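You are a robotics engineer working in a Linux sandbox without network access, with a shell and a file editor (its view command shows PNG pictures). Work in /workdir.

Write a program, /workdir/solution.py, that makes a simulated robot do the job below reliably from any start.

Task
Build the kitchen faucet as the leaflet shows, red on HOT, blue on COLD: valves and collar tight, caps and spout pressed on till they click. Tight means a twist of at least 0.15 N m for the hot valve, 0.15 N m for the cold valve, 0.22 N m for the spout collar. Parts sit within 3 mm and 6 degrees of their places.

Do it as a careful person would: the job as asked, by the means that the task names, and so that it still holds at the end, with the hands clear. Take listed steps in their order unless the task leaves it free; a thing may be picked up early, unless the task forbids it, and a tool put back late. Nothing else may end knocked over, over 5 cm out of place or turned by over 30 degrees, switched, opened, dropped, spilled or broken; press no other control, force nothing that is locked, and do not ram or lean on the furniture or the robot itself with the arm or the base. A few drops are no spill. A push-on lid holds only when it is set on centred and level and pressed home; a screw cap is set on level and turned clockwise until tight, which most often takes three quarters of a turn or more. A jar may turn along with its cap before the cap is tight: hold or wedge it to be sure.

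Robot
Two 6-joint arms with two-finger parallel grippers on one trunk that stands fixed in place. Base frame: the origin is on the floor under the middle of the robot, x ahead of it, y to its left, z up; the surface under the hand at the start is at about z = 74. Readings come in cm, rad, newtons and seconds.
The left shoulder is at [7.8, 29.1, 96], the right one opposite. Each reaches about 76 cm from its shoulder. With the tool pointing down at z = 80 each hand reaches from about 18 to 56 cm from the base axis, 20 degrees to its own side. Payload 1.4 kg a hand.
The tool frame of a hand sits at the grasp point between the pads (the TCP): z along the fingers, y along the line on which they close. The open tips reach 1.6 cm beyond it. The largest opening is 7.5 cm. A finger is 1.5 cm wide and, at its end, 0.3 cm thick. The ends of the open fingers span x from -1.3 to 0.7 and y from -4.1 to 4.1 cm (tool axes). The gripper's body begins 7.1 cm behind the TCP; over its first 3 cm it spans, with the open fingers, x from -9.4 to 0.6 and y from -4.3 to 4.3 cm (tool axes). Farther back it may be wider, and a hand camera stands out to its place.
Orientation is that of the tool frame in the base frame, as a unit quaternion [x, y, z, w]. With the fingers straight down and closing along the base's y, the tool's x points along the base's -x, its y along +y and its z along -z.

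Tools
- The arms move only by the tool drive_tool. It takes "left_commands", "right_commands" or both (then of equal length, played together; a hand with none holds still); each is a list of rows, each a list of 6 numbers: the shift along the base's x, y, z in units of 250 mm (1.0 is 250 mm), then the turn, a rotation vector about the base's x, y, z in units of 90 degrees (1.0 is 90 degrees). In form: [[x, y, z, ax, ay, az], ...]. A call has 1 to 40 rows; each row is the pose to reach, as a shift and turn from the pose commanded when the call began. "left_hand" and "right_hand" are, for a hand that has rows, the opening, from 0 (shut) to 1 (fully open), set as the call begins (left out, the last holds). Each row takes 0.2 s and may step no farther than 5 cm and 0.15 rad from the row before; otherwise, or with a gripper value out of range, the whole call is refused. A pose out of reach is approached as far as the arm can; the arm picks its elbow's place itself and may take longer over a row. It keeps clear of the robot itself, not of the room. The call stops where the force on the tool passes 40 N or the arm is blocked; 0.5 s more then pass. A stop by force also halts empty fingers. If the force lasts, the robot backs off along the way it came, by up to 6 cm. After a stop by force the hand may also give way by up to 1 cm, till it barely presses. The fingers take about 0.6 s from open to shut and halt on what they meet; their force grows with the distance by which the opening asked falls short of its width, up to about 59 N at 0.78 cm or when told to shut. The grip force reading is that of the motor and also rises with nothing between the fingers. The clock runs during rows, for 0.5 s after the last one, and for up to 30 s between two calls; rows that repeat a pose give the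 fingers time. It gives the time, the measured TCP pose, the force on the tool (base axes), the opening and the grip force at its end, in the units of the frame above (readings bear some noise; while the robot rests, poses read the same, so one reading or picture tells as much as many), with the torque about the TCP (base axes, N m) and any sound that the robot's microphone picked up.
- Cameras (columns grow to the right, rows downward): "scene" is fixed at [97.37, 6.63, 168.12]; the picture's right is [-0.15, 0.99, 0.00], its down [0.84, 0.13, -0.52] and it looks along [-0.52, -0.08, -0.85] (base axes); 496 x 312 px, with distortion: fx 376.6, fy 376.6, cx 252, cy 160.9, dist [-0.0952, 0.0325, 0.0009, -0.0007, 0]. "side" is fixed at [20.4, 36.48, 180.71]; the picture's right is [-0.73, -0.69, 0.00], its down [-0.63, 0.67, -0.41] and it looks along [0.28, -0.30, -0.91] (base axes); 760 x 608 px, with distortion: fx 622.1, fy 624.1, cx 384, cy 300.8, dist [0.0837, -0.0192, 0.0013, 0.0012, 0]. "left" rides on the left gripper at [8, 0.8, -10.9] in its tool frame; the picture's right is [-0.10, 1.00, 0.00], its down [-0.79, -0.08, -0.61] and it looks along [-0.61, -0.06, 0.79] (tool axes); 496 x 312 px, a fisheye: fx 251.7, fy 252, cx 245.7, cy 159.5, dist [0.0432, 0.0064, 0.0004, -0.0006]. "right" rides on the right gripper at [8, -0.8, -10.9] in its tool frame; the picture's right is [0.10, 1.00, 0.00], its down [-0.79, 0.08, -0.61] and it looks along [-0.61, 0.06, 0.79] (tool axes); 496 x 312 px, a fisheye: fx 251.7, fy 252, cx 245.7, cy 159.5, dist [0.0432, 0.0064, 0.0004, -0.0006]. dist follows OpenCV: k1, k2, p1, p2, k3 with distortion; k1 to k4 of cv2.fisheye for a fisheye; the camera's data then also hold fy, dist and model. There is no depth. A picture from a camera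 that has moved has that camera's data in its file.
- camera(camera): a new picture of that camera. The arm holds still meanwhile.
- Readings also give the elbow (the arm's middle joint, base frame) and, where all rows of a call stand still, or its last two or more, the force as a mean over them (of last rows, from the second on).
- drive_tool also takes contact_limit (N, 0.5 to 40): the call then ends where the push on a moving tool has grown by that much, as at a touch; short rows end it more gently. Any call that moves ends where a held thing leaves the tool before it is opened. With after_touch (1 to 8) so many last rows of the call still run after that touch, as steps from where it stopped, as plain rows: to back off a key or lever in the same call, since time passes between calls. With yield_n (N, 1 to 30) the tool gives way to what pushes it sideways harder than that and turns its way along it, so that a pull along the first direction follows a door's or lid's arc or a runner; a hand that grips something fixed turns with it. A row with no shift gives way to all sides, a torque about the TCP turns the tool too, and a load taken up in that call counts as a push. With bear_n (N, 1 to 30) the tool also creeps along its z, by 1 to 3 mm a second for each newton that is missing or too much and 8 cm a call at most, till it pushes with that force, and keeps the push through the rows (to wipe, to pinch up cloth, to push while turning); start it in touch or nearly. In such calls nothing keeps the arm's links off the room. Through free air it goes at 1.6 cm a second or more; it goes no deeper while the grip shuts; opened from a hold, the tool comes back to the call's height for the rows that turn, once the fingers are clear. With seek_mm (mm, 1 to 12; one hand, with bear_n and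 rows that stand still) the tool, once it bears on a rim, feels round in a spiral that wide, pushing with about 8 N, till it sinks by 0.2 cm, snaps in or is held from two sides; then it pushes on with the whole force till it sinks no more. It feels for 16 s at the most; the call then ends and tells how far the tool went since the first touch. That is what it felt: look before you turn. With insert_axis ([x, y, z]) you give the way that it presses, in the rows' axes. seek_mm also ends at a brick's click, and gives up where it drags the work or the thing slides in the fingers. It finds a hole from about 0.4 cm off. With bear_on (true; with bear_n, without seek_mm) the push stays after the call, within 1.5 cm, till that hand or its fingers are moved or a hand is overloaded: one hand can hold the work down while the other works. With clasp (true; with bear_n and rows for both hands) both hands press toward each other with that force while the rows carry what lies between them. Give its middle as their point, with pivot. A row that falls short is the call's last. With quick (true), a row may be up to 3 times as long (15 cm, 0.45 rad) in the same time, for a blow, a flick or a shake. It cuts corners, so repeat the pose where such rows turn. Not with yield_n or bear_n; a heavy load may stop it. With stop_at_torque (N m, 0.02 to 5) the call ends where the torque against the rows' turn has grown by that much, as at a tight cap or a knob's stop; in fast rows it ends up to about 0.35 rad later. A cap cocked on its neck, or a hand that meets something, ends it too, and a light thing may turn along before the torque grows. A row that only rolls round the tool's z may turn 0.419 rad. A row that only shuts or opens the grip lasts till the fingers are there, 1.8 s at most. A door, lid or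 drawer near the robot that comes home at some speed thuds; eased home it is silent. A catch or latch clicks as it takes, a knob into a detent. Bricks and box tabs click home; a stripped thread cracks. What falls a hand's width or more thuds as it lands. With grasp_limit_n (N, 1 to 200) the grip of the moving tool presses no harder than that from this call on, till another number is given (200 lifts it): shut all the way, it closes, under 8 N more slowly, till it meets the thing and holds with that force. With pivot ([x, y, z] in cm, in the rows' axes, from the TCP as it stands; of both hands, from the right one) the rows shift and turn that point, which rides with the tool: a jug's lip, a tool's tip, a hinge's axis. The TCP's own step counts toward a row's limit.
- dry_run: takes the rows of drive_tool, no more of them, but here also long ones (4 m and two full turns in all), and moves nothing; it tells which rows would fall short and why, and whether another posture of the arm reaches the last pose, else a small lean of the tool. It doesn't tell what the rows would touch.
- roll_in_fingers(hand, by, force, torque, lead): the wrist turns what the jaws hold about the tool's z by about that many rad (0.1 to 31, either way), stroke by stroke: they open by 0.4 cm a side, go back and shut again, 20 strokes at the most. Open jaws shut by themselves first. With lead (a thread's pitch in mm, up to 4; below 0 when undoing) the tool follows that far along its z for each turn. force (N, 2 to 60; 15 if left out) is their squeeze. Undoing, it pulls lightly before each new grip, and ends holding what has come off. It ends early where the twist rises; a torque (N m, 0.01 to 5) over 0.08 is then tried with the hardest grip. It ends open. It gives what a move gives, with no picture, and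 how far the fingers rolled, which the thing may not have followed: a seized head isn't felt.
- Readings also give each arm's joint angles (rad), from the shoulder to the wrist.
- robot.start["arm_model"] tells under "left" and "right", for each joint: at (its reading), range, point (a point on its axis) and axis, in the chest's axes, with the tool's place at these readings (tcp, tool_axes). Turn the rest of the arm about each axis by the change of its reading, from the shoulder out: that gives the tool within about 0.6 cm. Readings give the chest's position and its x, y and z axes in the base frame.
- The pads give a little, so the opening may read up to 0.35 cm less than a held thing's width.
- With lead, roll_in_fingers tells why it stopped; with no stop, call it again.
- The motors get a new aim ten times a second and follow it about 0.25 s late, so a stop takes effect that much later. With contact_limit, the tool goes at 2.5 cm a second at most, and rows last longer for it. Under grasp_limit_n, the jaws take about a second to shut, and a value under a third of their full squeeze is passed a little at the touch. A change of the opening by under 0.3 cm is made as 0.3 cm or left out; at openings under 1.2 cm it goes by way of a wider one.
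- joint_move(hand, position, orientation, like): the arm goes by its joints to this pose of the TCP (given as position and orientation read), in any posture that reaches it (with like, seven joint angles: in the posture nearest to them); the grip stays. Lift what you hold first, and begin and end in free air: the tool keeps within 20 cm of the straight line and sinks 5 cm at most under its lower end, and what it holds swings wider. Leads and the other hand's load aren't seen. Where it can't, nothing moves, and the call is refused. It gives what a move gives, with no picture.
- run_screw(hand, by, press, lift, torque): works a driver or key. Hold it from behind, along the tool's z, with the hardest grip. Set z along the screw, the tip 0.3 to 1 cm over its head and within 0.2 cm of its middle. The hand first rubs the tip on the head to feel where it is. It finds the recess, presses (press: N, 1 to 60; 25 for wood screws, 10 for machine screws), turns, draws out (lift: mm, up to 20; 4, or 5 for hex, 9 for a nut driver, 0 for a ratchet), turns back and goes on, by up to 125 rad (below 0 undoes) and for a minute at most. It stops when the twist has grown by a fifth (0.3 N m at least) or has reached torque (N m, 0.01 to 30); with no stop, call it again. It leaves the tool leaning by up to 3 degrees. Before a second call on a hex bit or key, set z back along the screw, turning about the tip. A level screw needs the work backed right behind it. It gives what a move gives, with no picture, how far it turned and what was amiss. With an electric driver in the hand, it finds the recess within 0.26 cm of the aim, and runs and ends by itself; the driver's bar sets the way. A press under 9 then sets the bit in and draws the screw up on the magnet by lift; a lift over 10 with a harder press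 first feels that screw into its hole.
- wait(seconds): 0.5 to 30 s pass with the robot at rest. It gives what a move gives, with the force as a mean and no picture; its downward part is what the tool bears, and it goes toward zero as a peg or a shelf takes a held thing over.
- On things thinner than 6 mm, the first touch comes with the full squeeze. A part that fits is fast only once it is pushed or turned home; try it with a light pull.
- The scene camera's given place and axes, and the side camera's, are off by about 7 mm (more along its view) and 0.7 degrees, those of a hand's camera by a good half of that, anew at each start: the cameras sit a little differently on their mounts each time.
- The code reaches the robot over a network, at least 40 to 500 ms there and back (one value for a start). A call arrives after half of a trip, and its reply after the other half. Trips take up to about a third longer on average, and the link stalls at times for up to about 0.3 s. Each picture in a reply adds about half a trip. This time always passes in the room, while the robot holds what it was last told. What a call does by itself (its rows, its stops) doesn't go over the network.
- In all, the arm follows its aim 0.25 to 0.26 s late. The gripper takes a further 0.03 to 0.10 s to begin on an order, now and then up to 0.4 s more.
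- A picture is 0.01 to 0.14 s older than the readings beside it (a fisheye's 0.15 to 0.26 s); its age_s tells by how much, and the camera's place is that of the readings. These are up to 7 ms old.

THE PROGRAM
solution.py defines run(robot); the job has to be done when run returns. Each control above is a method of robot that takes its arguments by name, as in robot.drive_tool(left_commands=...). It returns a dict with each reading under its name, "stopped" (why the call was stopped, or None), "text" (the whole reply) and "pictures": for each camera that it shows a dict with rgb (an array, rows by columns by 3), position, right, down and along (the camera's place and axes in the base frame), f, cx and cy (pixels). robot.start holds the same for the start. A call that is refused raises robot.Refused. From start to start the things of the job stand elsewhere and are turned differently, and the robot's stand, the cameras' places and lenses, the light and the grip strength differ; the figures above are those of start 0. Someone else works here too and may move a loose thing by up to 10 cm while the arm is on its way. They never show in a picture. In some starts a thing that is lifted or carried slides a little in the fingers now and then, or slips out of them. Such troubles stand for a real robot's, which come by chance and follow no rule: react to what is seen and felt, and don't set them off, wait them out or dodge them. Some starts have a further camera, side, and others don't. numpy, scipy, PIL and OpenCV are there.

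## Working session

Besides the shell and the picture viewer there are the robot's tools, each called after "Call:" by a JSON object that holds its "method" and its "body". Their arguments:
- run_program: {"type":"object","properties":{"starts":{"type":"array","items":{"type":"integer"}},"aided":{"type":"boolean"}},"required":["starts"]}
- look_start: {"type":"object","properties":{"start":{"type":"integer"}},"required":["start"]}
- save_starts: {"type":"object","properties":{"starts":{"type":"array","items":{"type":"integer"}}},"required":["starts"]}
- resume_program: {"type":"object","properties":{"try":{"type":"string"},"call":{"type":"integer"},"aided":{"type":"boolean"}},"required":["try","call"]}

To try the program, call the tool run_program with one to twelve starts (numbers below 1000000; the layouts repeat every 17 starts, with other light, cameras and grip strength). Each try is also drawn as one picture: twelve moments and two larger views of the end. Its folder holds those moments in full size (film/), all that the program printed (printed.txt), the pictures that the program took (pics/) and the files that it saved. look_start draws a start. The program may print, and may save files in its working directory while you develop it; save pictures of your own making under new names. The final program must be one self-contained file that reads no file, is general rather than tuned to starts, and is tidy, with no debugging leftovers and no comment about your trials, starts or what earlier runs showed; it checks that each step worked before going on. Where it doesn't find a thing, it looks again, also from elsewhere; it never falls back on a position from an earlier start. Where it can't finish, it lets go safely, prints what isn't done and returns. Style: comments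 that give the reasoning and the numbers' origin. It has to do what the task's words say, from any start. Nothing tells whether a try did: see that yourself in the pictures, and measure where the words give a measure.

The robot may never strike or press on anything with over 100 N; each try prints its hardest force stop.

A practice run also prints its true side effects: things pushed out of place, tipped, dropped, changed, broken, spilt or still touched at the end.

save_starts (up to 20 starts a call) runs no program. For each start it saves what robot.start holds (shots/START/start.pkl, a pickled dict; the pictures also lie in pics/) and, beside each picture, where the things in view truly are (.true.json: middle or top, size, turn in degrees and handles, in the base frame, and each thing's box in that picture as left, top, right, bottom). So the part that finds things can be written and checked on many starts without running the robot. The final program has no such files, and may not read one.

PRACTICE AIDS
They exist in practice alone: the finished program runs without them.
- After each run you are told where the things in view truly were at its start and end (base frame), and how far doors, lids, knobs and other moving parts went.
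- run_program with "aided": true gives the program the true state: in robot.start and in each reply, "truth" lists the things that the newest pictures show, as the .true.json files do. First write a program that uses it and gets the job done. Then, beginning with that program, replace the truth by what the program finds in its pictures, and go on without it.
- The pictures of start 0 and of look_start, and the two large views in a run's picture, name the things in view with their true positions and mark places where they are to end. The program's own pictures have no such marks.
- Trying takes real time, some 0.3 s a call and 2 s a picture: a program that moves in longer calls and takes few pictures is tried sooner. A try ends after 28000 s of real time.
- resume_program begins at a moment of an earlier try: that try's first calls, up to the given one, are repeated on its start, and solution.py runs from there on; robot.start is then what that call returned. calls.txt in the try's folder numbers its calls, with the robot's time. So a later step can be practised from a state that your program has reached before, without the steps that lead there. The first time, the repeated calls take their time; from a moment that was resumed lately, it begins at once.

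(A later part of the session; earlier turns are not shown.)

Call:
{"method": "run_program", "body": {"starts": [75,76,77,78,79,80,81,82,83,84,85,86], "aided": true}}

```text
start 75: the program ran to its end; ended at 2425 s after 1540 calls; force stops 0; side effects: none; picture: runs/032_start75/film.png
truly, at the start (base frame, cm): jumper washer middle [33.4, 24.8, 75.4], turned 8.0 degrees; valve shroud middle [22.2, 10.2, 76.6], turned 2.0 degrees; cross handle middle [51.5, -15.0, 74.8], turned -171.0 degrees; jumper washer middle [31.8, 14.6, 75.4], turned -60.0 degrees; valve shroud middle [32.8, 36.4, 76.6], turned 98.0 degrees; cross handle middle [31.6, -36.7, 74.8], turned 120.0 degrees; spout seal middle [25.3, -23.2, 74.2], turned 2.0 degrees; hot valve middle [39.6, 13.6, 75.3], turned -172.0 degrees; hot index cap middle [19.8, -29.2, 74.8], turned -9.0 degrees; cold valve middle [24.5, 33.4, 75.3], turned 115.0 degrees; cold index cap middle [33.6, 7.2, 74.8], turned -135.0 degrees; spout collar middle [33.0, -2.5, 75.7], turned 41.0 degrees; swan neck spout middle [51.5, -39.1, 83.5], turned -90.0 degrees; valve board middle [46.5, 24.0, 75.2], turned -90.0 degrees
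truly, at the end (base frame, cm): jumper washer middle [38.9, -9.6, 77.6], turned 2.0 degrees; valve shroud middle [43.5, -15.2, 81.0], turned 15.0 degrees; cross handle middle [43.5, 5.1, 84.4], turned 178.0 degrees; jumper washer middle [43.5, 5.2, 80.2], turned -59.0 degrees; valve shroud middle [43.6, 5.1, 81.0], turned 66.0 degrees; cross handle middle [43.5, -15.2, 84.4], turned 180.0 degrees; spout seal middle [43.5, -5.0, 78.6], turned -67.0 degrees; hot valve middle [43.5, 5.2, 82.8], turned -105.0 degrees; hot index cap middle [43.5, 5.2, 86.0], turned 79.0 degrees; cold valve middle [43.5, -15.2, 82.8], turned 136.0 degrees; cold index cap middle [43.5, -15.2, 86.0], turned 34.0 degrees; spout collar middle [43.5, -5.0, 81.3], turned -149.0 degrees; swan neck spout middle [38.0, -5.2, 90.1], turned -88.0 degrees; valve board middle [46.5, 24.0, 75.2], turned -90.0 degrees; spout board middle [50.6, -36.1, 75.6], turned -90.0 degrees
Setback: dev drop hot washer
Setback: the washer isn't where it was
Setback: dev drop cold washer
Setback: the washer isn't where it was
Setback: the cold valve doesn't sit well
Setback: dev drop cold cap
Setback: dev drop seal
The faucet is built.

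start 76: the program ran to its end; ended at 1544 s after 811 calls; force stops 0; side effects: none; picture: runs/032_start76/film.png
truly, at the start (base frame, cm): jumper washer middle [18.7, 13.6, 75.4], turned -109.0 degrees; valve shroud middle [24.8, 47.0, 76.6], turned 26.0 degrees; cross handle middle [25.3, -31.0, 74.8], turned -173.0 degrees; jumper washer middle [23.4, 30.3, 75.4], turned -149.0 degrees; valve shroud middle [25.1, 18.7, 76.6], turned 65.0 degrees; cross handle middle [21.3, -9.8, 74.8], turned -75.0 degrees; spout seal middle [25.7, -7.0, 74.2], turned -61.0 degrees; hot valve middle [49.5, 36.1, 75.3], turned -97.0 degrees; hot index cap middle [24.4, 1.5, 74.8], turned 110.0 degrees; cold valve middle [42.0, 44.6, 75.3], turned 12.0 degrees; cold index cap middle [21.1, 39.2, 74.8], turned -131.0 degrees; spout collar middle [30.3, 8.2, 75.7], turned -168.0 degrees; swan neck spout middle [47.4, -27.2, 83.5], turned -91.0 degrees; valve board middle [41.5, 34.0, 75.2], turned -90.0 degrees; spout board middle [46.6, -24.2, 75.6], turned -91.0 degrees; faucet leaflet middle [65.2, 18.0, 87.3], turned -93.0 degrees
truly, at the end (base frame, cm): jumper washer middle [38.5, -5.2, 80.2], turned -2.0 degrees; valve shroud middle [38.5, 15.1, 81.0], turned 44.0 degrees; cross handle middle [25.3, -31.0, 74.8], turned -173.0 degrees; jumper washer middle [38.5, 15.1, 80.2], turned -103.0 degrees; valve shroud middle [38.5, -5.1, 81.0], turned 63.0 degrees; cross handle middle [21.3, -9.8, 74.8], turned -75.0 degrees; spout seal middle [25.7, -7.0, 74.2], turned -61.0 degrees; hot valve middle [38.5, 15.2, 82.8], turned 133.0 degrees; hot index cap middle [24.4, 1.5, 74.8], turned 110.0 degrees; cold valve middle [38.5, -5.2, 82.8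], turned 104.0 degrees; cold index cap middle [21.1, 39.2, 74.8], turned -131.0 degrees; spout collar middle [30.5, 7.1, 75.7], turned -58.0 degrees; swan neck spout middle [47.4, -27.2, 83.5], turned -91.0 degrees; valve board middle [41.6, 33.9, 75.2], turned -90.0 degrees; spout board middle [46.6, -24.2, 75.6], turned -91.0 degrees
Setback: dev drop hot shroud
Setback: dev drop cold shroud
Setback: the shroud isn't where it was
Setback: the fingers met something on their way to the handle
Setback: the fingers met something on their way to the handle
Setback: the fingers met something on their way to the handle
Setback: the fingers met something on their way to the handle
Setback: the fingers met something on their way to the handle
Setback: the fingers met something on their way to the handle
Setback: the fingers met something on their way to the handle
Giving up: it went wrong too often
Not done: hot handle, cold handle, hot cap, cold cap, seal, collar, spout

start 77: the program ran to its end; ended at 1742 s after 978 calls; force stops 0; side effects: mixer shroud on the floor; picture: runs/032_start77/film.png
truly, at the start (base frame, cm): jumper washer middle [50.8, 26.3, 75.4], turned 63.0 degrees; valve shroud middle [65.6, 29.7, 76.6], turned 126.0 degrees; cross handle middle [45.7, 4.2, 74.8], turned -41.0 degrees; jumper washer middle [35.9, 44.5, 75.4], turned -3.0 degrees; valve shroud middle [36.1, 0.7, 76.6], turned -171.0 degrees; cross handle middle [40.1, -9.1, 74.8], turned 46.0 degrees; spout seal middle [64.6, 0.2, 74.2], turned 58.0 degrees; hot valve middle [51.8, 44.4, 76.3], turned 130.0 degrees; hot index cap middle [30.7, 10.0, 74.8], turned 178.0 degrees; cold valve middle [28.9, 32.4, 75.3], turned 156.0 degrees; cold index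 cap middle [67.1, 15.8, 74.8], turned 175.0 degrees; spout collar middle [37.1, 9.8, 75.7], turned -113.0 degrees; swan neck spout middle [52.7, -29.6, 83.5], turned -105.0 degrees; valve board middle [53.9, 38.6, 75.2], turned -110.0 degrees; spout board middle [52.7, -26.5, 75.6], turned -105.0 degrees
truly, at the end (base frame, cm): jumper washer middle [53.4, -5.2, 80.2], turned 31.0 degrees; valve shroud middle [53.6, 15.1, 81.0], turned 150.0 degrees; cross handle middle [45.7, 4.2, 74.8], turned -41.0 degrees; jumper washer middle [53.5, 15.1, 80.2], turned -44.0 degrees; valve shroud middle [25.7, -8.1, 2.1], turned -101.0 degrees; cross handle middle [40.1, -9.1, 74.8], turned 46.0 degrees; spout seal middle [64.6, 0.2, 74.2], turned 58.0 degrees; hot valve middle [53.5, 15.1, 82.8], turned -135.0 degrees; hot index cap middle [30.7, 10.0, 74.8], turned 178.0 degrees; cold valve middle [53.5, -5.2, 82.8], turned 46.0 degrees; cold index cap middle [67.1, 15.8, 74.8], turned 175.0 degrees; spout collar middle [37.1, 9.8, 75.7], turned -113.0 degrees; swan neck spout middle [52.7, -29.6, 83.5], turned -105.0 degrees; valve board middle [53.8, 38.6, 75.2], turned -110.0 degrees; spout board middle [52.7, -26.5, 75.6], turned -105.0 degrees
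Setback: stopped in row 4 (left hand): the held thing left the tool; the commanded pose is
Setback: stopped in row 16 (left hand): the held thing left the tool; the commanded pose i
Setback: dev drop hot valve
Setback: dev drop cold valve
Setback: dev drop hot shroud
Setback: dev drop cold shroud
Giving up: no shroud was found
Not done: cold shroud, hot handle, cold handle, hot cap, cold cap, seal, collar, spout

start 78: the program ran to its end; ended at 3053 s after 1561 calls; force stops 0; side effects: none; picture: runs/032_start78/film.png
truly, at the start (base frame, cm): jumper washer middle [32.0, 41.0, 75.4], turned -57.0 degrees; valve shroud middle [31.6, 26.7, 76.6], turned 129.0 degrees; cross handle middle [25.6, -4.5, 74.8], turned 21.0 degrees; jumper washer middle [39.6, 43.2, 75.4], turned 109.0 degrees; valve shroud middle [38.7, -2.0, 76.6], turned 15.0 degrees; cross handle middle [28.7, -22.4, 74.8], turned -145.0 degrees; spout seal middle [59.3, -13.6, 75.0], turned -171.0 degrees; hot valve middle [46.2, 29.7, 76.3], turned -145.0 degrees; hot index cap middle [59.4, 1.2, 74.8], turned -168.0 degrees; cold valve middle [52.7, 24.6, 75.4], turned -101.0 degrees; cold index cap middle [32.5, 18.1, 74.8], turned -171.0 degrees; spout collar middle [35.2, 9.2, 75.7], turned -156.0 degrees; swan neck spout middle [57.6, -24.9, 83.5], turned -86.0 degrees; valve board middle [50.7, 32.5, 75.2], turned -101.0 degrees; spout board middle [56.6, -22.0, 75.6], turned -86.0 degrees
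truly, at the end (base frame, cm): jumper washer middle [48.4, 15.2, 80.2], turned -36.0 degrees; valve shroud middle [48.4, -5.2, 81.0], turned -26.0 degrees; cross handle middle [48.5, 15.1, 84.4], turned 0.0 degrees; jumper washer middle [48.6, -5.2, 80.2], turned 60.0 degrees; valve shroud middle [48.6, 15.2, 81.0], turned 30.0 degrees; cross handle middle [48.5, -5.2, 84.4], turned -180.0 degrees; spout seal middle [48.5, 4.9, 78.6], turned -149.0 degrees; hot valve middle [48.5, 15.2, 82.8], turned -92.0 degrees; hot index cap middle [48.5, 15.2, 86.0], turned -154.0 degrees; cold valve middle [48.5, -5.2, 82.8], turned -179.0 degrees; cold index cap middle [48.5, -5.2, 86.0], turned 155.0 degrees; spout collar middle [48.5, 5.0, 81.3], turned -167.0 degrees; swan neck spout middle [43.0, 4.9, 90.1], turned -89.0 degrees; valve board middle [49.8, 32.2, 75.2], turned -98.0 degrees; spout board middle [56.3, -22.2, 75.6], turned -87.0 degrees
Setback: dev drop hot washer
Setback: stopped in row 4 (left hand): the held thing left the tool; the commanded pose is
Setback: dev drop hot valve
Setback: dev drop hot shroud
Setback: stopped in row 12 (left hand): the held thing left the tool; the commanded pose i
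Setback: dev drop hot handle
Setback: dev drop cold handle
Setback: dev drop collar
The faucet is built.

start 79: the program ran to its end; ended at 2408 s after 1700 calls; force stops 1, the hardest at 40 N; side effects: none; picture: runs/032_start79/film.png
truly, at the start (base frame, cm): jumper washer middle [44.9, 21.3, 75.4], turned -151.0 degrees; valve shroud middle [33.2, 27.0, 76.6], turned -96.0 degrees; cross handle middle [40.1, -14.9, 74.8], turned 51.0 degrees; jumper washer middle [38.8, 24.4, 75.4], turned -149.0 degrees; valve shroud middle [39.2, 4.6, 76.6], turned -147.0 degrees; cross handle middle [36.1, -28.9, 74.8], turned 1.0 degrees; spout seal middle [70.9, -34.3, 74.9], turned 156.0 degrees; hot valve middle [39.8, 32.0, 75.3], turned -80.0 degrees; hot index cap middle [57.6, 20.1, 74.8], turned -42.0 degrees; cold valve middle [65.6, 39.5, 75.4], turned 83.0 degrees; cold index cap middle [32.6, -10.9, 74.8], turned -58.0 degrees; spout collar middle [35.6, -3.0, 75.7], turned 130.0 degrees; swan neck spout middle [63.1, -30.1, 83.5], turned -80.0 degrees; spout board middle [61.8, -27.3, 75.6], turned -80.0 degrees; valve board middle [61.9, 31.3, 75.2], turned -97.0 degrees
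truly, at the end (base frame, cm): jumper washer middle [53.5, -10.2, 80.2], turned 165.0 degrees; valve shroud middle [53.5, 10.1, 81.0], turned -166.0 degrees; cross handle middle [53.5, -10.2, 84.4], turned 90.0 degrees; jumper washer middle [53.5, 10.2, 80.2], turned -162.0 degrees; valve shroud middle [53.5, -10.2, 81.0], turned -80.0 degrees; cross handle middle [53.5, 10.1, 84.4], turned 93.0 degrees; spout seal middle [53.5, -0.1, 78.6], turned -122.0 degrees; hot valve middle [53.5, 10.1, 82.8], turned 150.0 degrees; hot index cap middle [53.5, 10.1, 86.0], turned -47.0 degrees; cold valve middle [53.5, -10.2, 82.8], turned 134.0 degrees; cold index cap middle [53.5, -10.2, 86.0], turned -78.0 degrees; spout collar middle [53.5, 0.0, 81.3], turned 172.0 degrees; swan neck spout middle [48.0, 0.0, 90.1], turned -90.0 degrees
truly, parts that move: tea box lid turns from 0 (shut) to 150 (open) degrees: -0 at the start, -0 to -0 on the way, -0 at the end
Setback: dev drop cold washer
Setback: the fingers met something on their way to the cold valve
Setback: dev drop cold valve
Setback: dev drop hot shroud
Setback: dev drop cold shroud
Setback: dev drop hot handle
Setback: dev drop cold handle
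Setback: dev drop hot cap
Setback: dev drop seal
The faucet is built.

start 80: the program ran to its end; ended at 2533 s after 1634 calls; force stops 1, the hardest at 40 N; side effects: none; picture: runs/032_start80/film.png
truly, at the start (base frame, cm): jumper washer middle [37.3, 24.4, 75.4], turned 73.0 degrees; valve shroud middle [39.2, 15.4, 76.6], turned 154.0 degrees; cross handle middle [33.7, -3.9, 74.8], turned -87.0 degrees; jumper washer middle [40.1, 41.8, 75.4], turned 43.0 degrees; valve shroud middle [44.4, 2.9, 76.6], turned 134.0 degrees; cross handle middle [42.5, -9.3, 74.8], turned 22.0 degrees; spout seal middle [48.1, -24.4, 75.2], turned 166.0 degrees; hot valve middle [42.8, 25.8, 75.3], turned 89.0 degrees; hot index cap middle [38.4, 4.3, 74.8], turned 133.0 degrees; cold valve middle [31.1, 16.5, 75.3], turned 171.0 degrees; cold index cap middle [60.7, 22.4, 74.8], turned -74.0 degrees; spout collar middle [65.0, -13.9, 75.7], turned -117.0 degrees; swan neck spout middle [49.3, -31.5, 83.5], turned -86.0 degrees; valve board middle [56.5, 34.0, 75.2], turned -90.0 degrees; spout board middle [48.2, -28.6, 75.6], turned -86.0 degrees
truly, at the end (base frame, cm): jumper washer middle [53.5, -5.1, 80.2], turned -28.0 degrees; valve shroud middle [53.5, 15.1, 81.0], turned 168.0 degrees; cross handle middle [53.5, 15.1, 84.4], turned 1.0 degrees; valve shroud middle [53.6, -5.2, 81.0], turned -47.0 degrees; cross handle middle [53.5, -5.2, 84.4], turned -1.0 degrees; spout seal middle [53.5, 5.0, 78.6], turned -159.0 degrees; hot valve middle [53.5, 15.1, 82.8], turned 150.0 degrees; hot index cap middle [53.5, 15.1, 86.0], turned 161.0 degrees; cold valve middle [53.5, -5.2, 82.8], turned 2.0 degrees; cold index cap middle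 [53.5, -5.2, 86.0], turned 0.0 degrees; spout collar middle [53.5, 5.0, 81.3], turned 122.0 degrees; swan neck spout middle [48.0, 4.9, 90.1], turned -89.0 degrees; spout board middle [48.9, -28.0, 75.6], turned -87.0 degrees; valve board middle [56.6, 34.1, 75.2], turned -90.0 degrees
Setback: the washer doesn't show where it should
Setback: dev drop cold washer
Setback: dev drop hot valve
Setback: the fingers met something on their way to the hot valve
Setback: dev drop cold shroud
Setback: dev drop cold cap
Setback: the cold cap doesn't sit well
Setback: dev drop collar
The faucet is built.

start 81: the program ran to its end; ended at 1296 s after 759 calls; force stops 0; side effects: none; picture: runs/032_start81/film.png
truly, at the start (base frame, cm): jumper washer middle [59.0, 13.8, 75.4], turned -20.0 degrees; valve shroud middle [35.8, 22.9, 76.6], turned -103.0 degrees; cross handle middle [45.0, 6.2, 74.8], turned -171.0 degrees; jumper washer middle [42.1, 25.9, 75.4], turned 132.0 degrees; valve shroud middle [37.9, 36.8, 76.6], turned -150.0 degrees; cross handle middle [41.6, -16.5, 74.8], turned 32.0 degrees; spout seal middle [42.4, 0.5, 74.2], turned -100.0 degrees; hot valve middle [63.4, -7.5, 75.3], turned -25.0 degrees; hot index cap middle [38.6, -28.0, 74.8], turned -129.0 degrees; cold valve middle [28.1, 21.9, 75.3], turned -171.0 degrees; cold index cap middle [37.2, 10.1, 74.8], turned 95.0 degrees; spout collar middle [44.0, 14.1, 75.7], turned 41.0 degrees; swan neck spout middle [58.5, -41.1, 83.5], turned -105.0 degrees; valve board middle [56.5, 24.0, 75.2], turned -90.0 degrees
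truly, at the end (base frame, cm): jumper washer middle [53.4, 5.2, 80.2], turned -37.0 degrees; valve shroud middle [35.8, 22.9, 76.6], turned -103.0 degrees; cross handle middle [45.0, 6.2, 74.8], turned -171.0 degrees; jumper washer middle [53.4, -15.1, 80.2], turned -23.0 degrees; valve shroud middle [37.9, 36.8, 76.6], turned -150.0 degrees; cross handle middle [41.6, -16.5, 74.8], turned 32.0 degrees; spout seal middle [42.4, 0.5, 74.2], turned -100.0 degrees; hot valve middle [56.5, -9.8, 79.7], turned -4.0 degrees; hot index cap middle [38.6, -28.0, 74.8], turned -129.0 degrees; cold valve middle [28.1, 21.9, 75.3], turned -171.0 degrees; cold index cap middle [37.2, 10.1, 74.8], turned 95.0 degrees; spout collar middle [44.0, 14.1, 75.7], turned 41.0 degrees; swan neck spout middle [58.5, -41.1, 83.5], turned -105.0 degrees; valve board middle [56.5, 24.0, 75.2], turned -90.0 degrees; spout board middle [58.5, -37.9, 75.6], turned -105.0 degrees
truly, parts that move: tea box lid turns from 0 (shut) to 150 (open) degrees: -0 at the start, -0 to -0 on the way, -0 at the end
Setback: dev drop hot washer
Setback: dev drop cold washer
Setback: the hot valve doesn't show where it should
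Setback: stopped in row 9 (right hand): the held thing left the tool; the commanded pose i
Giving up: no hot valve was found
Not done: hot valve, cold valve, hot shroud, cold shroud, hot handle, cold handle, hot cap

start 82: the program ran to its end; ended at 1172 s after 576 calls; force stops 0; side effects: none; picture: runs/032_start82/film.png
truly, at the start (base frame, cm): jumper washer middle [33.4, 29.2, 75.4], turned 166.0 degrees; valve shroud middle [32.6, 20.8, 76.6], turned 109.0 degrees; cross handle middle [32.3, 3.9, 74.8], turned -94.0 degrees; jumper washer middle [53.9, 4.5, 75.4], turned -143.0 degrees; valve shroud middle [24.5, 29.7, 76.6], turned 96.0 degrees; cross handle middle [28.4, -27.7, 74.8], turned -130.0 degrees; spout seal middle [23.2, 2.8, 74.2], turned -90.0 degrees; hot valve middle [53.5, 16.0, 75.3], turned -26.0 degrees; hot index cap middle [47.9, -20.2, 74.8], turned 135.0 degrees; cold valve middle [24.4, 15.5, 75.3], turned 162.0 degrees; cold index cap middle [34.1, -7.2, 74.8], turned 60.0 degrees; spout collar middle [21.6, 8.8, 75.7], turned 173.0 degrees; swan neck spout middle [46.8, -36.5, 83.5], turned -104.0 degrees; valve board middle [46.5, 29.0, 75.2], turned -90.0 degrees; spout board middle [46.7, -33.4, 75.6], turned -104.0 degrees
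truly, at the end (base frame, cm): jumper washer middle [43.4, 10.2, 80.2], turned 138.0 degrees; valve shroud middle [32.6, 20.8, 76.6], turned 109.0 degrees; cross handle middle [32.3, 3.9, 74.8], turned -94.0 degrees; jumper washer middle [43.4, -10.2, 80.2], turned -156.0 degrees; valve shroud middle [24.5, 29.7, 76.6], turned 96.0 degrees; cross handle middle [28.4, -27.7, 74.8], turned -130.0 degrees; spout seal middle [23.2, 2.8, 74.2], turned -90.0 degrees; hot valve middle [45.4, 3.5, 80.1], turned 167.0 degrees; hot index cap middle [47.9, -20.2, 74.8], turned 135.0 degrees; cold valve middle [24.4, 15.5, 75.3], turned 162.0 degrees; cold index cap middle [34.1, -7.2, 74.8], turned 60.0 degrees; spout collar middle [21.6, 8.8, 75.7], turned 173.0 degrees; swan neck spout middle [46.8, -36.5, 83.5], turned -104.0 degrees; valve board middle [46.5, 29.0, 75.2], turned -90.0 degrees; spout board middle [46.7, -33.4, 75.6], turned -104.0 degrees
Setback: dev drop hot valve
Setback: stopped in row 9 (right hand): the held thing left the tool; the commanded pose i
Giving up: no hot valve was found
Not done: hot valve, cold valve, hot shroud, cold shroud, hot handle, cold handle, hot cap

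start 83: the program ran to its end; ended at 1888 s after 1075 calls; force stops 0; side effects: mixer shroud on the floor; picture: runs/032_start83/film.png
truly, at the start (base frame, cm): jumper washer middle [57.2, 33.9, 75.4], turned -25.0 degrees; valve shroud middle [37.0, 34.2, 76.6], turned 122.0 degrees; cross handle middle [55.8, -7.2, 74.8], turned -117.0 degrees; jumper washer middle [24.5, 27.7, 75.4], turned 70.0 degrees; valve shroud middle [32.8, 23.4, 76.6], turned 2.0 degrees; cross handle middle [23.8, -10.5, 74.8], turned 73.0 degrees; spout seal middle [28.2, -21.1, 74.2], turned 28.0 degrees; hot valve middle [59.0, 28.7, 75.3], turned -180.0 degrees; hot index cap middle [28.9, 0.1, 74.8], turned 162.0 degrees; cold valve middle [48.0, 23.0, 76.3], turned -26.0 degrees; cold index cap middle [34.4, -13.1, 74.8], turned 2.0 degrees; spout collar middle [28.0, 13.9, 75.7], turned 33.0 degrees; swan neck spout middle [54.3, -32.5, 83.5], turned -90.0 degrees; valve board middle [45.5, 29.1, 75.2], turned -90.0 degrees; spout board middle [53.5, -29.5, 75.6], turned -90.0 degrees
truly, at the end (base frame, cm): valve shroud middle [75.7, -3.8, 2.1], turned 63.0 degrees; cross handle middle [55.8, -7.2, 74.8], turned -117.0 degrees; jumper washer middle [43.4, 10.2, 80.2], turned 117.0 degrees; valve shroud middle [43.5, 10.2, 81.0], turned -14.0 degrees; cross handle middle [23.8, -10.5, 74.8], turned 73.0 degrees; spout seal middle [28.2, -21.1, 74.2], turned 28.0 degrees; hot valve middle [43.5, 10.2, 82.8], turned -106.0 degrees; hot index cap middle [28.9, 0.1, 74.8], turned 162.0 degrees; cold valve middle [43.5, -10.2, 82.8], turned 120.0 degrees; cold index cap middle [34.4, -13.1, 74.8], turned 2.0 degrees; spout collar middle [28.0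, 13.9, 75.7], turned 17.0 degrees; swan neck spout middle [54.3, -32.5, 83.5], turned -90.0 degrees; valve board middle [45.4, 29.6, 75.2], turned -91.0 degrees; spout board middle [53.5, -29.5, 75.6], turned -90.0 degrees
truly, parts that move: tea box lid turns from 0 (shut) to 150 (open) degrees: -0 at the start, -0 to -0 on the way, -0 at the end
Setback: dev drop hot washer
Setback: dev drop cold washer
Setback: the washer is out of reach
Setback: dev drop cold valve
Setback: dev drop hot shroud
Setback: dev drop cold shroud
Setback: the shroud isn't where it was
Setback: the shroud isn't where it was
Setback: the shroud isn't where it was
Setback: the fingers didn't catch the shroud
Setback: the shroud isn't where it was
Setback: the shroud isn't where it was
Giving up: it went wrong too often
Not done: cold shroud, hot handle, cold handle, hot cap, cold cap, seal, collar, spout

start 84: the program ran to its end; ended at 2370 s after 1565 calls; force stops 0; side effects: none; picture: runs/032_start84/film.png
truly, at the start (base frame, cm): jumper washer middle [63.0, 21.3, 75.4], turned 58.0 degrees; valve shroud middle [39.8, 21.9, 76.6], turned -68.0 degrees; cross handle middle [41.3, -6.4, 74.8], turned 2.0 degrees; jumper washer middle [43.5, 29.5, 75.4], turned 111.0 degrees; valve shroud middle [41.1, 37.3, 76.6], turned 41.0 degrees; cross handle middle [33.6, -15.6, 74.8], turned -58.0 degrees; spout seal middle [32.7, -2.6, 74.2], turned -7.0 degrees; hot valve middle [54.5, 45.5, 75.3], turned 36.0 degrees; hot index cap middle [67.2, -10.7, 74.8], turned 96.0 degrees; cold valve middle [29.0, 20.0, 75.3], turned -94.0 degrees; cold index cap middle [39.1, 1.7, 74.8], turned 163.0 degrees; spout collar middle [39.6, 14.5, 75.7], turned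 -124.0 degrees; swan neck spout middle [56.9, -29.4, 83.5], turned -72.0 degrees; valve board middle [56.5, 34.0, 75.2], turned -90.0 degrees; spout board middle [55.2, -26.8, 75.6], turned -72.0 degrees
truly, at the end (base frame, cm): jumper washer middle [53.5, -5.2, 80.2], turned 44.0 degrees; valve shroud middle [53.5, -5.2, 81.0], turned -83.0 degrees; cross handle middle [53.5, 15.2, 84.4], turned 92.0 degrees; jumper washer middle [53.5, 15.2, 80.2], turned 95.0 degrees; valve shroud middle [53.5, 15.1, 81.0], turned 7.0 degrees; cross handle middle [53.5, -5.2, 84.4], turned -92.0 degrees; spout seal middle [53.5, 5.0, 78.6], turned -5.0 degrees; hot valve middle [53.5, 15.1, 82.8], turned 159.0 degrees; hot index cap middle [53.5, 15.1, 86.0], turned 96.0 degrees; cold valve middle [53.5, -5.2, 82.8], turned 149.0 degrees; cold index cap middle [53.5, -5.2, 86.0], turned 146.0 degrees; spout collar middle [17.6, -3.8, 6.3], turned -177.0 degrees; swan neck spout middle [56.9, -29.4, 83.5], turned -72.0 degrees; spout board middle [55.2, -26.8, 75.6], turned -72.0 degrees; valve board middle [56.5, 34.0, 75.2], turned -90.0 degrees
truly, parts that move: tea box lid turns from 0 (shut) to 150 (open) degrees: -0 at the start, -0 to -0 on the way, -0 at the end
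Setback: dev drop hot shroud
Setback: dev drop cold handle
Setback: dev drop hot cap
Setback: dev drop seal
Setback: dev drop collar
Setback: the collar isn't where it was
Giving up: no collar was found
Not done: collar, spout

start 85: the program ran to its end; ended at 1679 s after 1077 calls; force stops 0; side effects: none; picture: runs/032_start85/film.png
truly, at the start (base frame, cm): jumper washer middle [47.2, 17.1, 75.4], turned 38.0 degrees; valve shroud middle [60.0, 43.0, 76.6], turned -166.0 degrees; cross handle middle [33.1, -19.2, 74.8], turned -92.0 degrees; jumper washer middle [49.6, 31.9, 75.4], turned 157.0 degrees; valve shroud middle [33.9, 35.2, 76.6], turned 42.0 degrees; cross handle middle [63.7, 2.5, 74.8], turned -162.0 degrees; spout seal middle [54.6, -19.0, 74.2], turned -76.0 degrees; hot valve middle [69.2, 14.2, 75.3], turned 27.0 degrees; hot index cap middle [58.4, -18.9, 74.8], turned 150.0 degrees; cold valve middle [29.1, 17.0, 75.3], turned 100.0 degrees; cold index cap middle [32.6, -4.6, 74.8], turned 77.0 degrees; spout collar middle [40.0, 24.6, 75.7], turned -15.0 degrees; swan neck spout middle [60.7, -36.0, 83.5], turned -78.0 degrees; spout board middle [59.2, -33.2, 75.6], turned -78.0 degrees
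truly, at the end (base frame, cm): jumper washer middle [53.5, 10.2, 80.2], turned -5.0 degrees; valve shroud middle [53.5, 10.2, 81.0], turned 164.0 degrees; cross handle middle [33.1, -19.2, 74.8], turned -92.0 degrees; jumper washer middle [53.5, -10.2, 80.2], turned 69.0 degrees; valve shroud middle [53.4, -10.2, 81.0], turned -62.0 degrees; cross handle middle [61.8, 5.8, 74.8], turned -33.0 degrees; spout seal middle [54.6, -19.0, 74.2], turned -76.0 degrees; hot valve middle [53.5, 10.1, 82.8], turned -180.0 degrees; hot index cap middle [58.4, -18.9, 74.8], turned 150.0 degrees; cold valve middle [53.5, -10.2, 82.8], turned 63.0 degrees; cold index cap middle [32.6, -4.6, 74.8], turned 77.0 degrees; spout collar middle [40.0, 24.6, 75.7], turned -15.0 degrees; swan neck spout middle [60.7, -36.0, 83.5], turned -78.0 degrees; valve board middle [56.7, 29.9, 75.2], turned -94.0 degrees; spout board middle [59.2, -33.2, 75.6], turned -78.0 degrees
truly, parts that move: tea box lid turns from 0 (shut) to 150 (open) degrees: -0 at the start, -0 to -0 on the way, -0 at the end
Setback: dev drop hot washer
Setback: the washer doesn't show where it should
Setback: the washer isn't where it was
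Setback: dev drop cold washer
Setback: dev drop hot valve
Setback: dev drop cold valve
Setback: stopped in row 3 (left hand): the held thing left the tool; the commanded pose is
Setback: stopped in row 5 (left hand): the held thing left the tool; the commanded pose is
Setback: dev drop hot handle
Setback: the handle is out of reach
Setback: the handle is out of reach
Setback: the handle is out of reach
Setback: the handle is out of reach
Setback: the handle is out of reach
Setback: the handle is out of reach
Giving up: it went wrong too often
Not done: hot handle, cold handle, hot cap, cold cap, seal, collar, spout

start 86: the program ran to its end; ended at 2650 s after 1803 calls; force stops 0; side effects: none; picture: runs/032_start86/film.png
truly, at the start (base frame, cm): jumper washer middle [34.0, 16.5, 75.4], turned -165.0 degrees; valve shroud middle [40.5, 27.2, 76.6], turned -21.0 degrees; cross handle middle [37.8, -12.5, 74.8], turned -20.0 degrees; jumper washer middle [68.9, 29.7, 75.4], turned -19.0 degrees; valve shroud middle [37.7, 40.7, 76.6], turned 148.0 degrees; cross handle middle [28.1, 0.1, 74.8], turned -65.0 degrees; spout seal middle [52.1, -17.0, 74.2], turned 128.0 degrees; hot valve middle [39.9, -1.2, 75.3], turned -71.0 degrees; hot index cap middle [35.3, 8.7, 74.8], turned -102.0 degrees; cold valve middle [32.4, 23.8, 75.3], turned 109.0 degrees; cold index cap middle [41.8, 18.1, 74.8], turned 132.0 degrees; spout collar middle [27.0, -11.0, 75.7], turned 59.0 degrees; swan neck spout middle [44.0, -35.0, 83.5], turned -87.0 degrees; spout board middle [43.0, -32.0, 75.6], turned -87.0 degrees; valve board middle [51.5, 29.0, 75.2], turned -90.0 degrees
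truly, at the end (base frame, cm): jumper washer middle [48.5, -10.2, 80.2], turned 58.0 degrees; valve shroud middle [48.5, 10.1, 81.0], turned -49.0 degrees; cross handle middle [48.5, -10.2, 84.4], turned 89.0 degrees; jumper washer middle [48.5, 10.2, 80.2], turned -46.0 degrees; valve shroud middle [48.5, -10.1, 81.0], turned 49.0 degrees; cross handle middle [48.5, 10.2, 84.4], turned -1.0 degrees; spout seal middle [48.5, 0.0, 78.6], turned -53.0 degrees; hot valve middle [48.5, 10.2, 82.8], turned 136.0 degrees; hot index cap middle [48.5, 10.2, 86.0], turned -129.0 degrees; cold valve middle [48.5, -10.2, 82.8], turned 165.0 degrees; cold index cap middle [48.5, -10.2, 86.0], turned 69.0 degrees; spout collar middle [48.5, 0.0, 81.3], turned -98.0 degrees; swan neck spout middle [43.0, -0.1, 90.1], turned -89.0 degrees; spout board middle [42.9, -32.0, 75.6], turned -87.0 degrees; valve board middle [52.2, 31.5, 75.2], turned -95.0 degrees
Setback: dev drop cold washer
Setback: dev drop cold valve
Setback: dev drop hot shroud
Setback: the shroud isn't where it was
Setback: dev drop cold handle
Setback: dev drop hot cap
Setback: dev drop cold cap
Setback: dev drop seal
Setback: dev drop collar
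The faucet is built.
```

```bash
cd /workdir; grep -n -A22 "dev drop at" runs/032_start75/log.txt | sed -n 1,62p | cut -c1-270
```

```text
14:[110 188s] dev drop at [37.08 22.32 80.14]
15-[110 188s]    insert SETBACK dev drop hot washer
16-[110 188s] >> Setback: dev drop hot washer
17-[124 203s]    search pic 37 for ['washer'] near [37.08 22.32 80.14] {'reach': np.float64(11.577973383805949)} found [('washer', 1.03, [34.4, 21.0, 74.7])] truth [('jumper washer', [33.0, 21.6, 74.6], 106), ('jumper washer', [31.8, 14.6, 75.4], 0)]
18-[124 203s] STEP hot washer
19-[124 203s]    next_move washer right grip 0 cost 8.3 tilt 46>37 from [34.37 21.04 74.71] rest (array([ 24.98, -10.06,  74.  ]), np.True_)
20-[131 224s]    inspect pic 39 1.02 0.60/85 0.55/84 moved [0.06 0.58 0.09] err [0.29 0.77 0.2 ] tilt 106/106 true [33.0, 21.6, 74.6] yaw -88.0
21-[131 224s]    next_move washer right grip 0 cost 8.6 tilt 46>37 from [34.43 21.63 74.8 ] rest (array([ 24.98, -10.06,  74.  ]), np.True_)
22-[140 240s]    take pic 40 0.55/84 0.57/86 0.54/90 width 0.44 force 54.7 hold [-1.23 -0.05  2.23]
23-[147 255s]    sink 2.00 3.0 75.19/1 75.10/0 74.93/3 74.90/4 74.87/5 foot [-18.93  -4.51]
24-[151 259s]    set_down ok
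25-[151 259s]    next_move washer left grip 0 cost 0.0 tilt 7>8 from [32.73 14.16 75.52] rest None
26-[161 280s]    inspect SETBACK the washer isn't where it was
27-[161 280s] >> Setback: the washer isn't where it was
28-[173 296s]    search pic 47 for ['washer'] near [32.73 14.16 75.52] {'reach': np.float64(11.577973383805949)} found [('washer', 1.11, [30.0, 6.7, 75.4])] truth [('jumper washer', [24.5, -9.5, 75.4], 0), ('jumper washer', [28.9, 7.5, 75.4], 0)]
29-[173 296s] STEP hot washer
30-[173 296s]    next_move washer left grip 0 cost 0.0 tilt 7>8 from [29.99  6.69 75.4 ] rest None
31-[179 307s]    inspect pic 49 1.04 0.56/88 0.62/90 moved [ 0.07 -0.09  0.05] err [ 0.34 -0.24  0.05] tilt 0/0 true [28.9, 7.5, 75.4] yaw -72.0
32-[179 307s]    next_move washer left grip 0 cost 0.0 tilt 7>8 from [30.06  6.61 75.45] rest None
33-[188 321s]    take pic 50 0.55/88 0.62/90 0.60/92 width 0.46 force 55.3 hold [ 0.39 -0.    2.86]
34-[195 332s]    measure pic 52 d 0.19 off [-0.19 -0.17] z 82.64 hold [ 0.4  -0.16  2.84] ['0.54/81 0.47/46', '0.55/80 0.46/46'] err [-0.01 -0.01  0.14] tilt 1/0 true [43.3, 5.0, 83.9] yaw -59.0
35-[200 336s]    measure pic 54 d 0.13 off [-0.1  -0.09] z 81.09 hold [ 0.39 -0.12  2.74] ['0.44/81 0.44/45'] err [-0.01 -0.03  0.19] tilt 1/1 true [43.4, 5.1, 82.3] yaw -59.0
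36-[214 350s]    sink 1.29 4.0 80.77/-0 80.58/0 80.50/0 80.48/0 80.27/1 80.22/1 79.79/1 79.66/0 79.44/1 foot [ 0.05 10.14]
--
43:[238 390s] dev drop at [ 42.85 -15.21  83.96]
44-[238 390s]    insert SETBACK dev drop cold washer
45-[238 390s] >> Setback: dev drop cold washer
46-[255 406s]    search pic 64 for ['washer'] near [ 42.85 -15.21  83.96] {'reach': np.float64(11.577973383805949)} found [] truth [('jumper washer', [42.6, -14.3, 81.6], 0), ('jumper washer', [43.5, 5.2, 80.2], 0)]
47-[255 406s] STEP cold washer
48-[261 414s]    check pic 66 BLIND False rating 0.36 0.27/28 0.16/28 off [-0.02  0.07 -0.06] err [ 0.87 -0.76 -1.46] tilt 1/0 true [42.6, -14.3, 81.6] yaw 98.0
49-[323 509s]    search pic 86 for ['washer'] near None {'away': 30.0} found [] truth [('jumper washer', [42.6, -14.3, 81.6], 0), ('jumper washer', [43.5, 5.2, 80.2], 0)]
50-[414 667s]    search pic 116 for ['washer'] near None {'away': 24.0} found [('washer', 0.71, [49.2, -14.5, 74.4])] truth [('jumper washer', [42.6, -14.3, 81.6], 0), ('jumper washer', [43.5, 5.2, 80.2], 0)]
51-[414 667s]    next_move washer NONE
52-[424 698s]    inspect SETBACK the washer isn't where it was
53-[424 698s] >> Setback: the washer isn't where it was
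54-[442 718s]    search pic 125 for ['washer'] near [ 49.24 -14.48  74.36] {'reach': np.float64(11.577973383805949)} found [] truth [('jumper washer', [42.6, -14.3, 81.6], 0), ('jumper washer', [43.5, 5.2, 80.2], 0)]
55-[442 718s] STEP cold washer
56-[448 728s]    check pic 127 BLIND True rating 0.52 0.40/28 0.23/28 off [ 0.01  0.16 -0.06] err [ 0.89 -0.69 -1.46] tilt 0/0 true [42.6, -14.3, 81.6] yaw 98.0
57-[448 728s] STEP hot valve
58-[448 728s]    next_move hot valve left grip 0 cost 2.0 tilt 45>45 from [40.72 13.16 75.28] rest (array([34.69, 24.25, 74.  ]), np.True_)
59-[455 743s]    inspect pic 129 1.14 0.59/157 0.57/145 moved [ 0.11 -0.52  0.04] err [ 0.28 -0.08  0.02] tilt 90/90 true [39.6, 13.6, 75.3] yaw -172.0
60-[455 743s]    next_move hot valve left grip 0 cost 1.9 tilt 45>45 from [40.83 12.64 75.32] rest (array([34.69, 24.25, 74.  ]), np.True_)
61-[463 757s]    take pic 130 0.56/145 0.58/157 0.51/162 width 0.68 force 54.8 hold [-3.43  0.02  4.29]
62-[472 772s]    sink 2.00 3.0 74.73/-1 74.50/0 74.48/0 74.44/2 74.41/2 74.39/3 74.36/5 foot [-10.07  30.45]
63-[476 776s]    set_down ok
64-[476 776s]    next_move hot valve left grip 0 cost 0.0 tilt 8>8 from [34.64 24.59 77.3 ] rest None
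65-[483 788s]    inspect pic 132 0.93 0.44/160 0.52/142 moved [0.02 0.47 0.02] err [ 0.45 -0.09  0.02] tilt 0/0 true [33.0, 25.9, 77.3] yaw -90.0
--
163:[1101 1740s] dev drop at [ 43.63 -13.03  88.58]
164-[1101 1740s]    insert SETBACK dev drop cold cap
165-[1101 1740s] >> Setback: dev drop cold cap
166-[1121 1760s]    search pic 219 for ['cold cap'] near [ 43.63 -13.03  88.58] {'reach': np.float64(11.077032961426898)} found [('cold cap', 1.08, [42.3, -12.7, 79.1])] truth [('cold index cap', [41.8, -11.7, 79.2], 180)]
167-[1121 1760s] STEP cold cap
168-[1121 1760s]    next_move cold cap left grip 1 cost 5.8 tilt 60>30 from [ 42.35 -12.67  79.09] rest (array([33.  , 14.58, 74.97]), np.False_)
169-[1129 1782s]    inspect pic 221 1.22 0.63/63 0.69/61 moved [ 0.1  -0.25  0.14] err [ 0.23 -0.31  0.04] tilt 180/180 true [41.8, -11.7, 79.2] yaw -131.0
170-[1129 1782s]    next_move cold cap left grip 1 cost 5.9 tilt 60>30 from [ 42.45 -12.93  79.24] rest (array([33.  , 14.58, 74.97]), np.False_)
171-[1136 1798s]    take pic 222 0.63/63 0.68/63 0.46/81 width 1.78 force 55.3 hold [-0.1   0.    0.53]
172-[1142 1811s]    sink 2.00 3.0 75.79/0 75.58/-0 75.56/3 75.54/5 foot [-11.5   20.65]
173-[1146 1815s]    set_down ok
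174-[1146 1815s]    next_move cold cap left grip 0 cost 2.4 tilt 30>60 from [33.   15.63 74.97] rest None
175-[1153 1826s]    inspect pic 224 0.89 0.41/57 0.54/63 moved [0.11 0.13 0.  ] err [ 0.39 -0.22 -0.03] tilt 90/87 true [31.7, 16.7, 75.0] yaw 179.0
176-[1153 1826s]    next_move cold cap left grip 0 cost 2.4 tilt 30>60 from [33.11 15.76 74.97] rest None
```

```bash
cd /workdir; grep -n -A26 "STEP hot handle" runs/032_start76/log.txt | head -40 | cut -c1-230
```

```text
105:[707 1313s] STEP hot handle
106-[707 1313s]    next_move handle left grip 0 cost 5.5 tilt 30>30 from [20.94 -9.97 74.96] rest (array([27.88, 35.15, 74.  ]), np.True_)
107-[715 1335s]    inspect pic 126 1.20 0.50/228 0.41/178 moved [-0.06 -0.04  0.1 ] err [-0.11 -0.31  0.25] tilt 0/0 true [21.3, -9.8, 74.8] yaw -75.0
108-[715 1335s]    next_move handle left grip 0 cost 5.3 tilt 30>30 from [ 20.87 -10.01  75.05] rest (array([27.88, 35.15, 74.  ]), np.True_)
109-[721 1347s]    approach FAILED [0.61 0.17 0.93]
110-[722 1348s]    take SETBACK the fingers met something on their way to the handle
111-[722 1348s] >> Setback: the fingers met something on their way to the handle
112:[722 1348s] STEP hot handle
113-[722 1348s]    next_move handle left grip 0 cost 8.3 tilt 30>30 from [ 20.87 -10.01  75.05] rest (array([27.88, 35.15, 74.  ]), np.True_)
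114-[730 1368s]    inspect pic 129 1.21 0.51/233 0.41/184 moved [0.07 0.03 0.09] err [-0.04 -0.28  0.34] tilt 0/0 true [21.3, -9.8, 74.8] yaw -75.0
115-[730 1368s]    next_move handle left grip 0 cost 8.6 tilt 30>30 from [20.94 -9.98 75.14] rest (array([27.88, 35.15, 74.  ]), np.True_)
116-[736 1379s]    approach FAILED [0.65 0.18 0.96]
117-[737 1381s]    take SETBACK the fingers met something on their way to the handle
118-[737 1381s] >> Setback: the fingers met something on their way to the handle
119:[737 1381s] STEP hot handle
120-[737 1381s]    next_move handle left grip 0 cost 11.6 tilt 30>30 from [20.94 -9.98 75.14] rest (array([27.88, 35.15, 74.  ]), np.True_)
121-[745 1400s]    inspect pic 132 1.16 0.47/226 0.41/184 moved [-0.02 -0.04  0.06] err [-0.06 -0.32  0.4 ] tilt 0/0 true [21.3, -9.8, 74.8] yaw -75.0
122-[745 1400s]    next_move handle left grip 0 cost 11.0 tilt 30>30 from [ 20.92 -10.02  75.2 ] rest (array([27.88, 35.15, 74.  ]), np.True_)
123-[751 1411s]    approach FAILED [0.58 0.21 1.  ]
124-[752 1413s]    take SETBACK the fingers met something on their way to the handle
125-[752 1413s] >> Setback: the fingers met something on their way to the handle
126:[752 1413s] STEP hot handle
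127-[752 1413s]    next_move handle left grip 0 cost 14.0 tilt 30>30 from [ 20.92 -10.02  75.2 ] rest (array([27.88, 35.15, 74.  ]), np.True_)
128-[760 1432s]    inspect pic 135 1.22 0.51/228 0.42/178 moved [0.03 0.01 0.03] err [-0.03 -0.31  0.44] tilt 0/0 true [21.3, -9.8, 74.8] yaw -75.0
129-[760 1432s]    next_move handle left grip 0 cost 14.2 tilt 30>30 from [ 20.95 -10.    75.24] rest (array([27.88, 35.15, 74.  ]), np.True_)
130-[766 1443s]    approach FAILED [0.55 0.07 0.85]
131-[767 1445s]    take SETBACK the fingers met something on their way to the handle
132-[767 1445s] >> Setback: the fingers met something on their way to the handle
133:[767 1445s] STEP hot handle
134-[767 1445s]    next_move handle left grip 0 cost 17.2 tilt 30>30 from [ 20.95 -10.    75.24] rest (array([27.88, 35.15, 74.  ]), np.True_)
135-[774 1462s]    inspect pic 138 1.19 0.49/226 0.41/177 moved [ 0.02 -0.04 -0.24] err [-0.01 -0.34  0.19] tilt 0/0 true [21.3, -9.8, 74.8] yaw -75.0
136-[774 1462s]    next_move handle left grip 0 cost 17.8 tilt 30>30 from [ 20.97 -10.04  74.99] rest (array([27.88, 35.15, 74.  ]), np.True_)
137-[780 1474s]    approach FAILED [0.59 0.05 0.83]
138-[781 1475s]    take SETBACK the fingers met something on their way to the handle
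139-[781 1475s] >> Setback: the fingers met something on their way to the handle
140:[781 1475s] STEP hot handle
141-[781 1475s]    next_move handle left grip 0 cost 20.8 tilt 30>30 from [ 20.97 -10.04  74.99] rest (array([27.88, 35.15, 74.  ]), np.True_)
142-[788 1493s]    inspect pic 141 1.24 0.52/223 0.43/184 moved [-0.09 -0.03  0.  ] err [-0.1  -0.38  0.19] tilt 0/0 true [21.3, -9.8, 74.8] yaw -75.0
143-[788 1493s]    next_move handle left grip 0 cost 20.3 tilt 30>30 from [ 20.88 -10.07  74.99] rest (array([27.88, 35.15, 74.  ]), np.True_)
144-[794 1505s]    approach FAILED [0.53 0.07 0.85]
```

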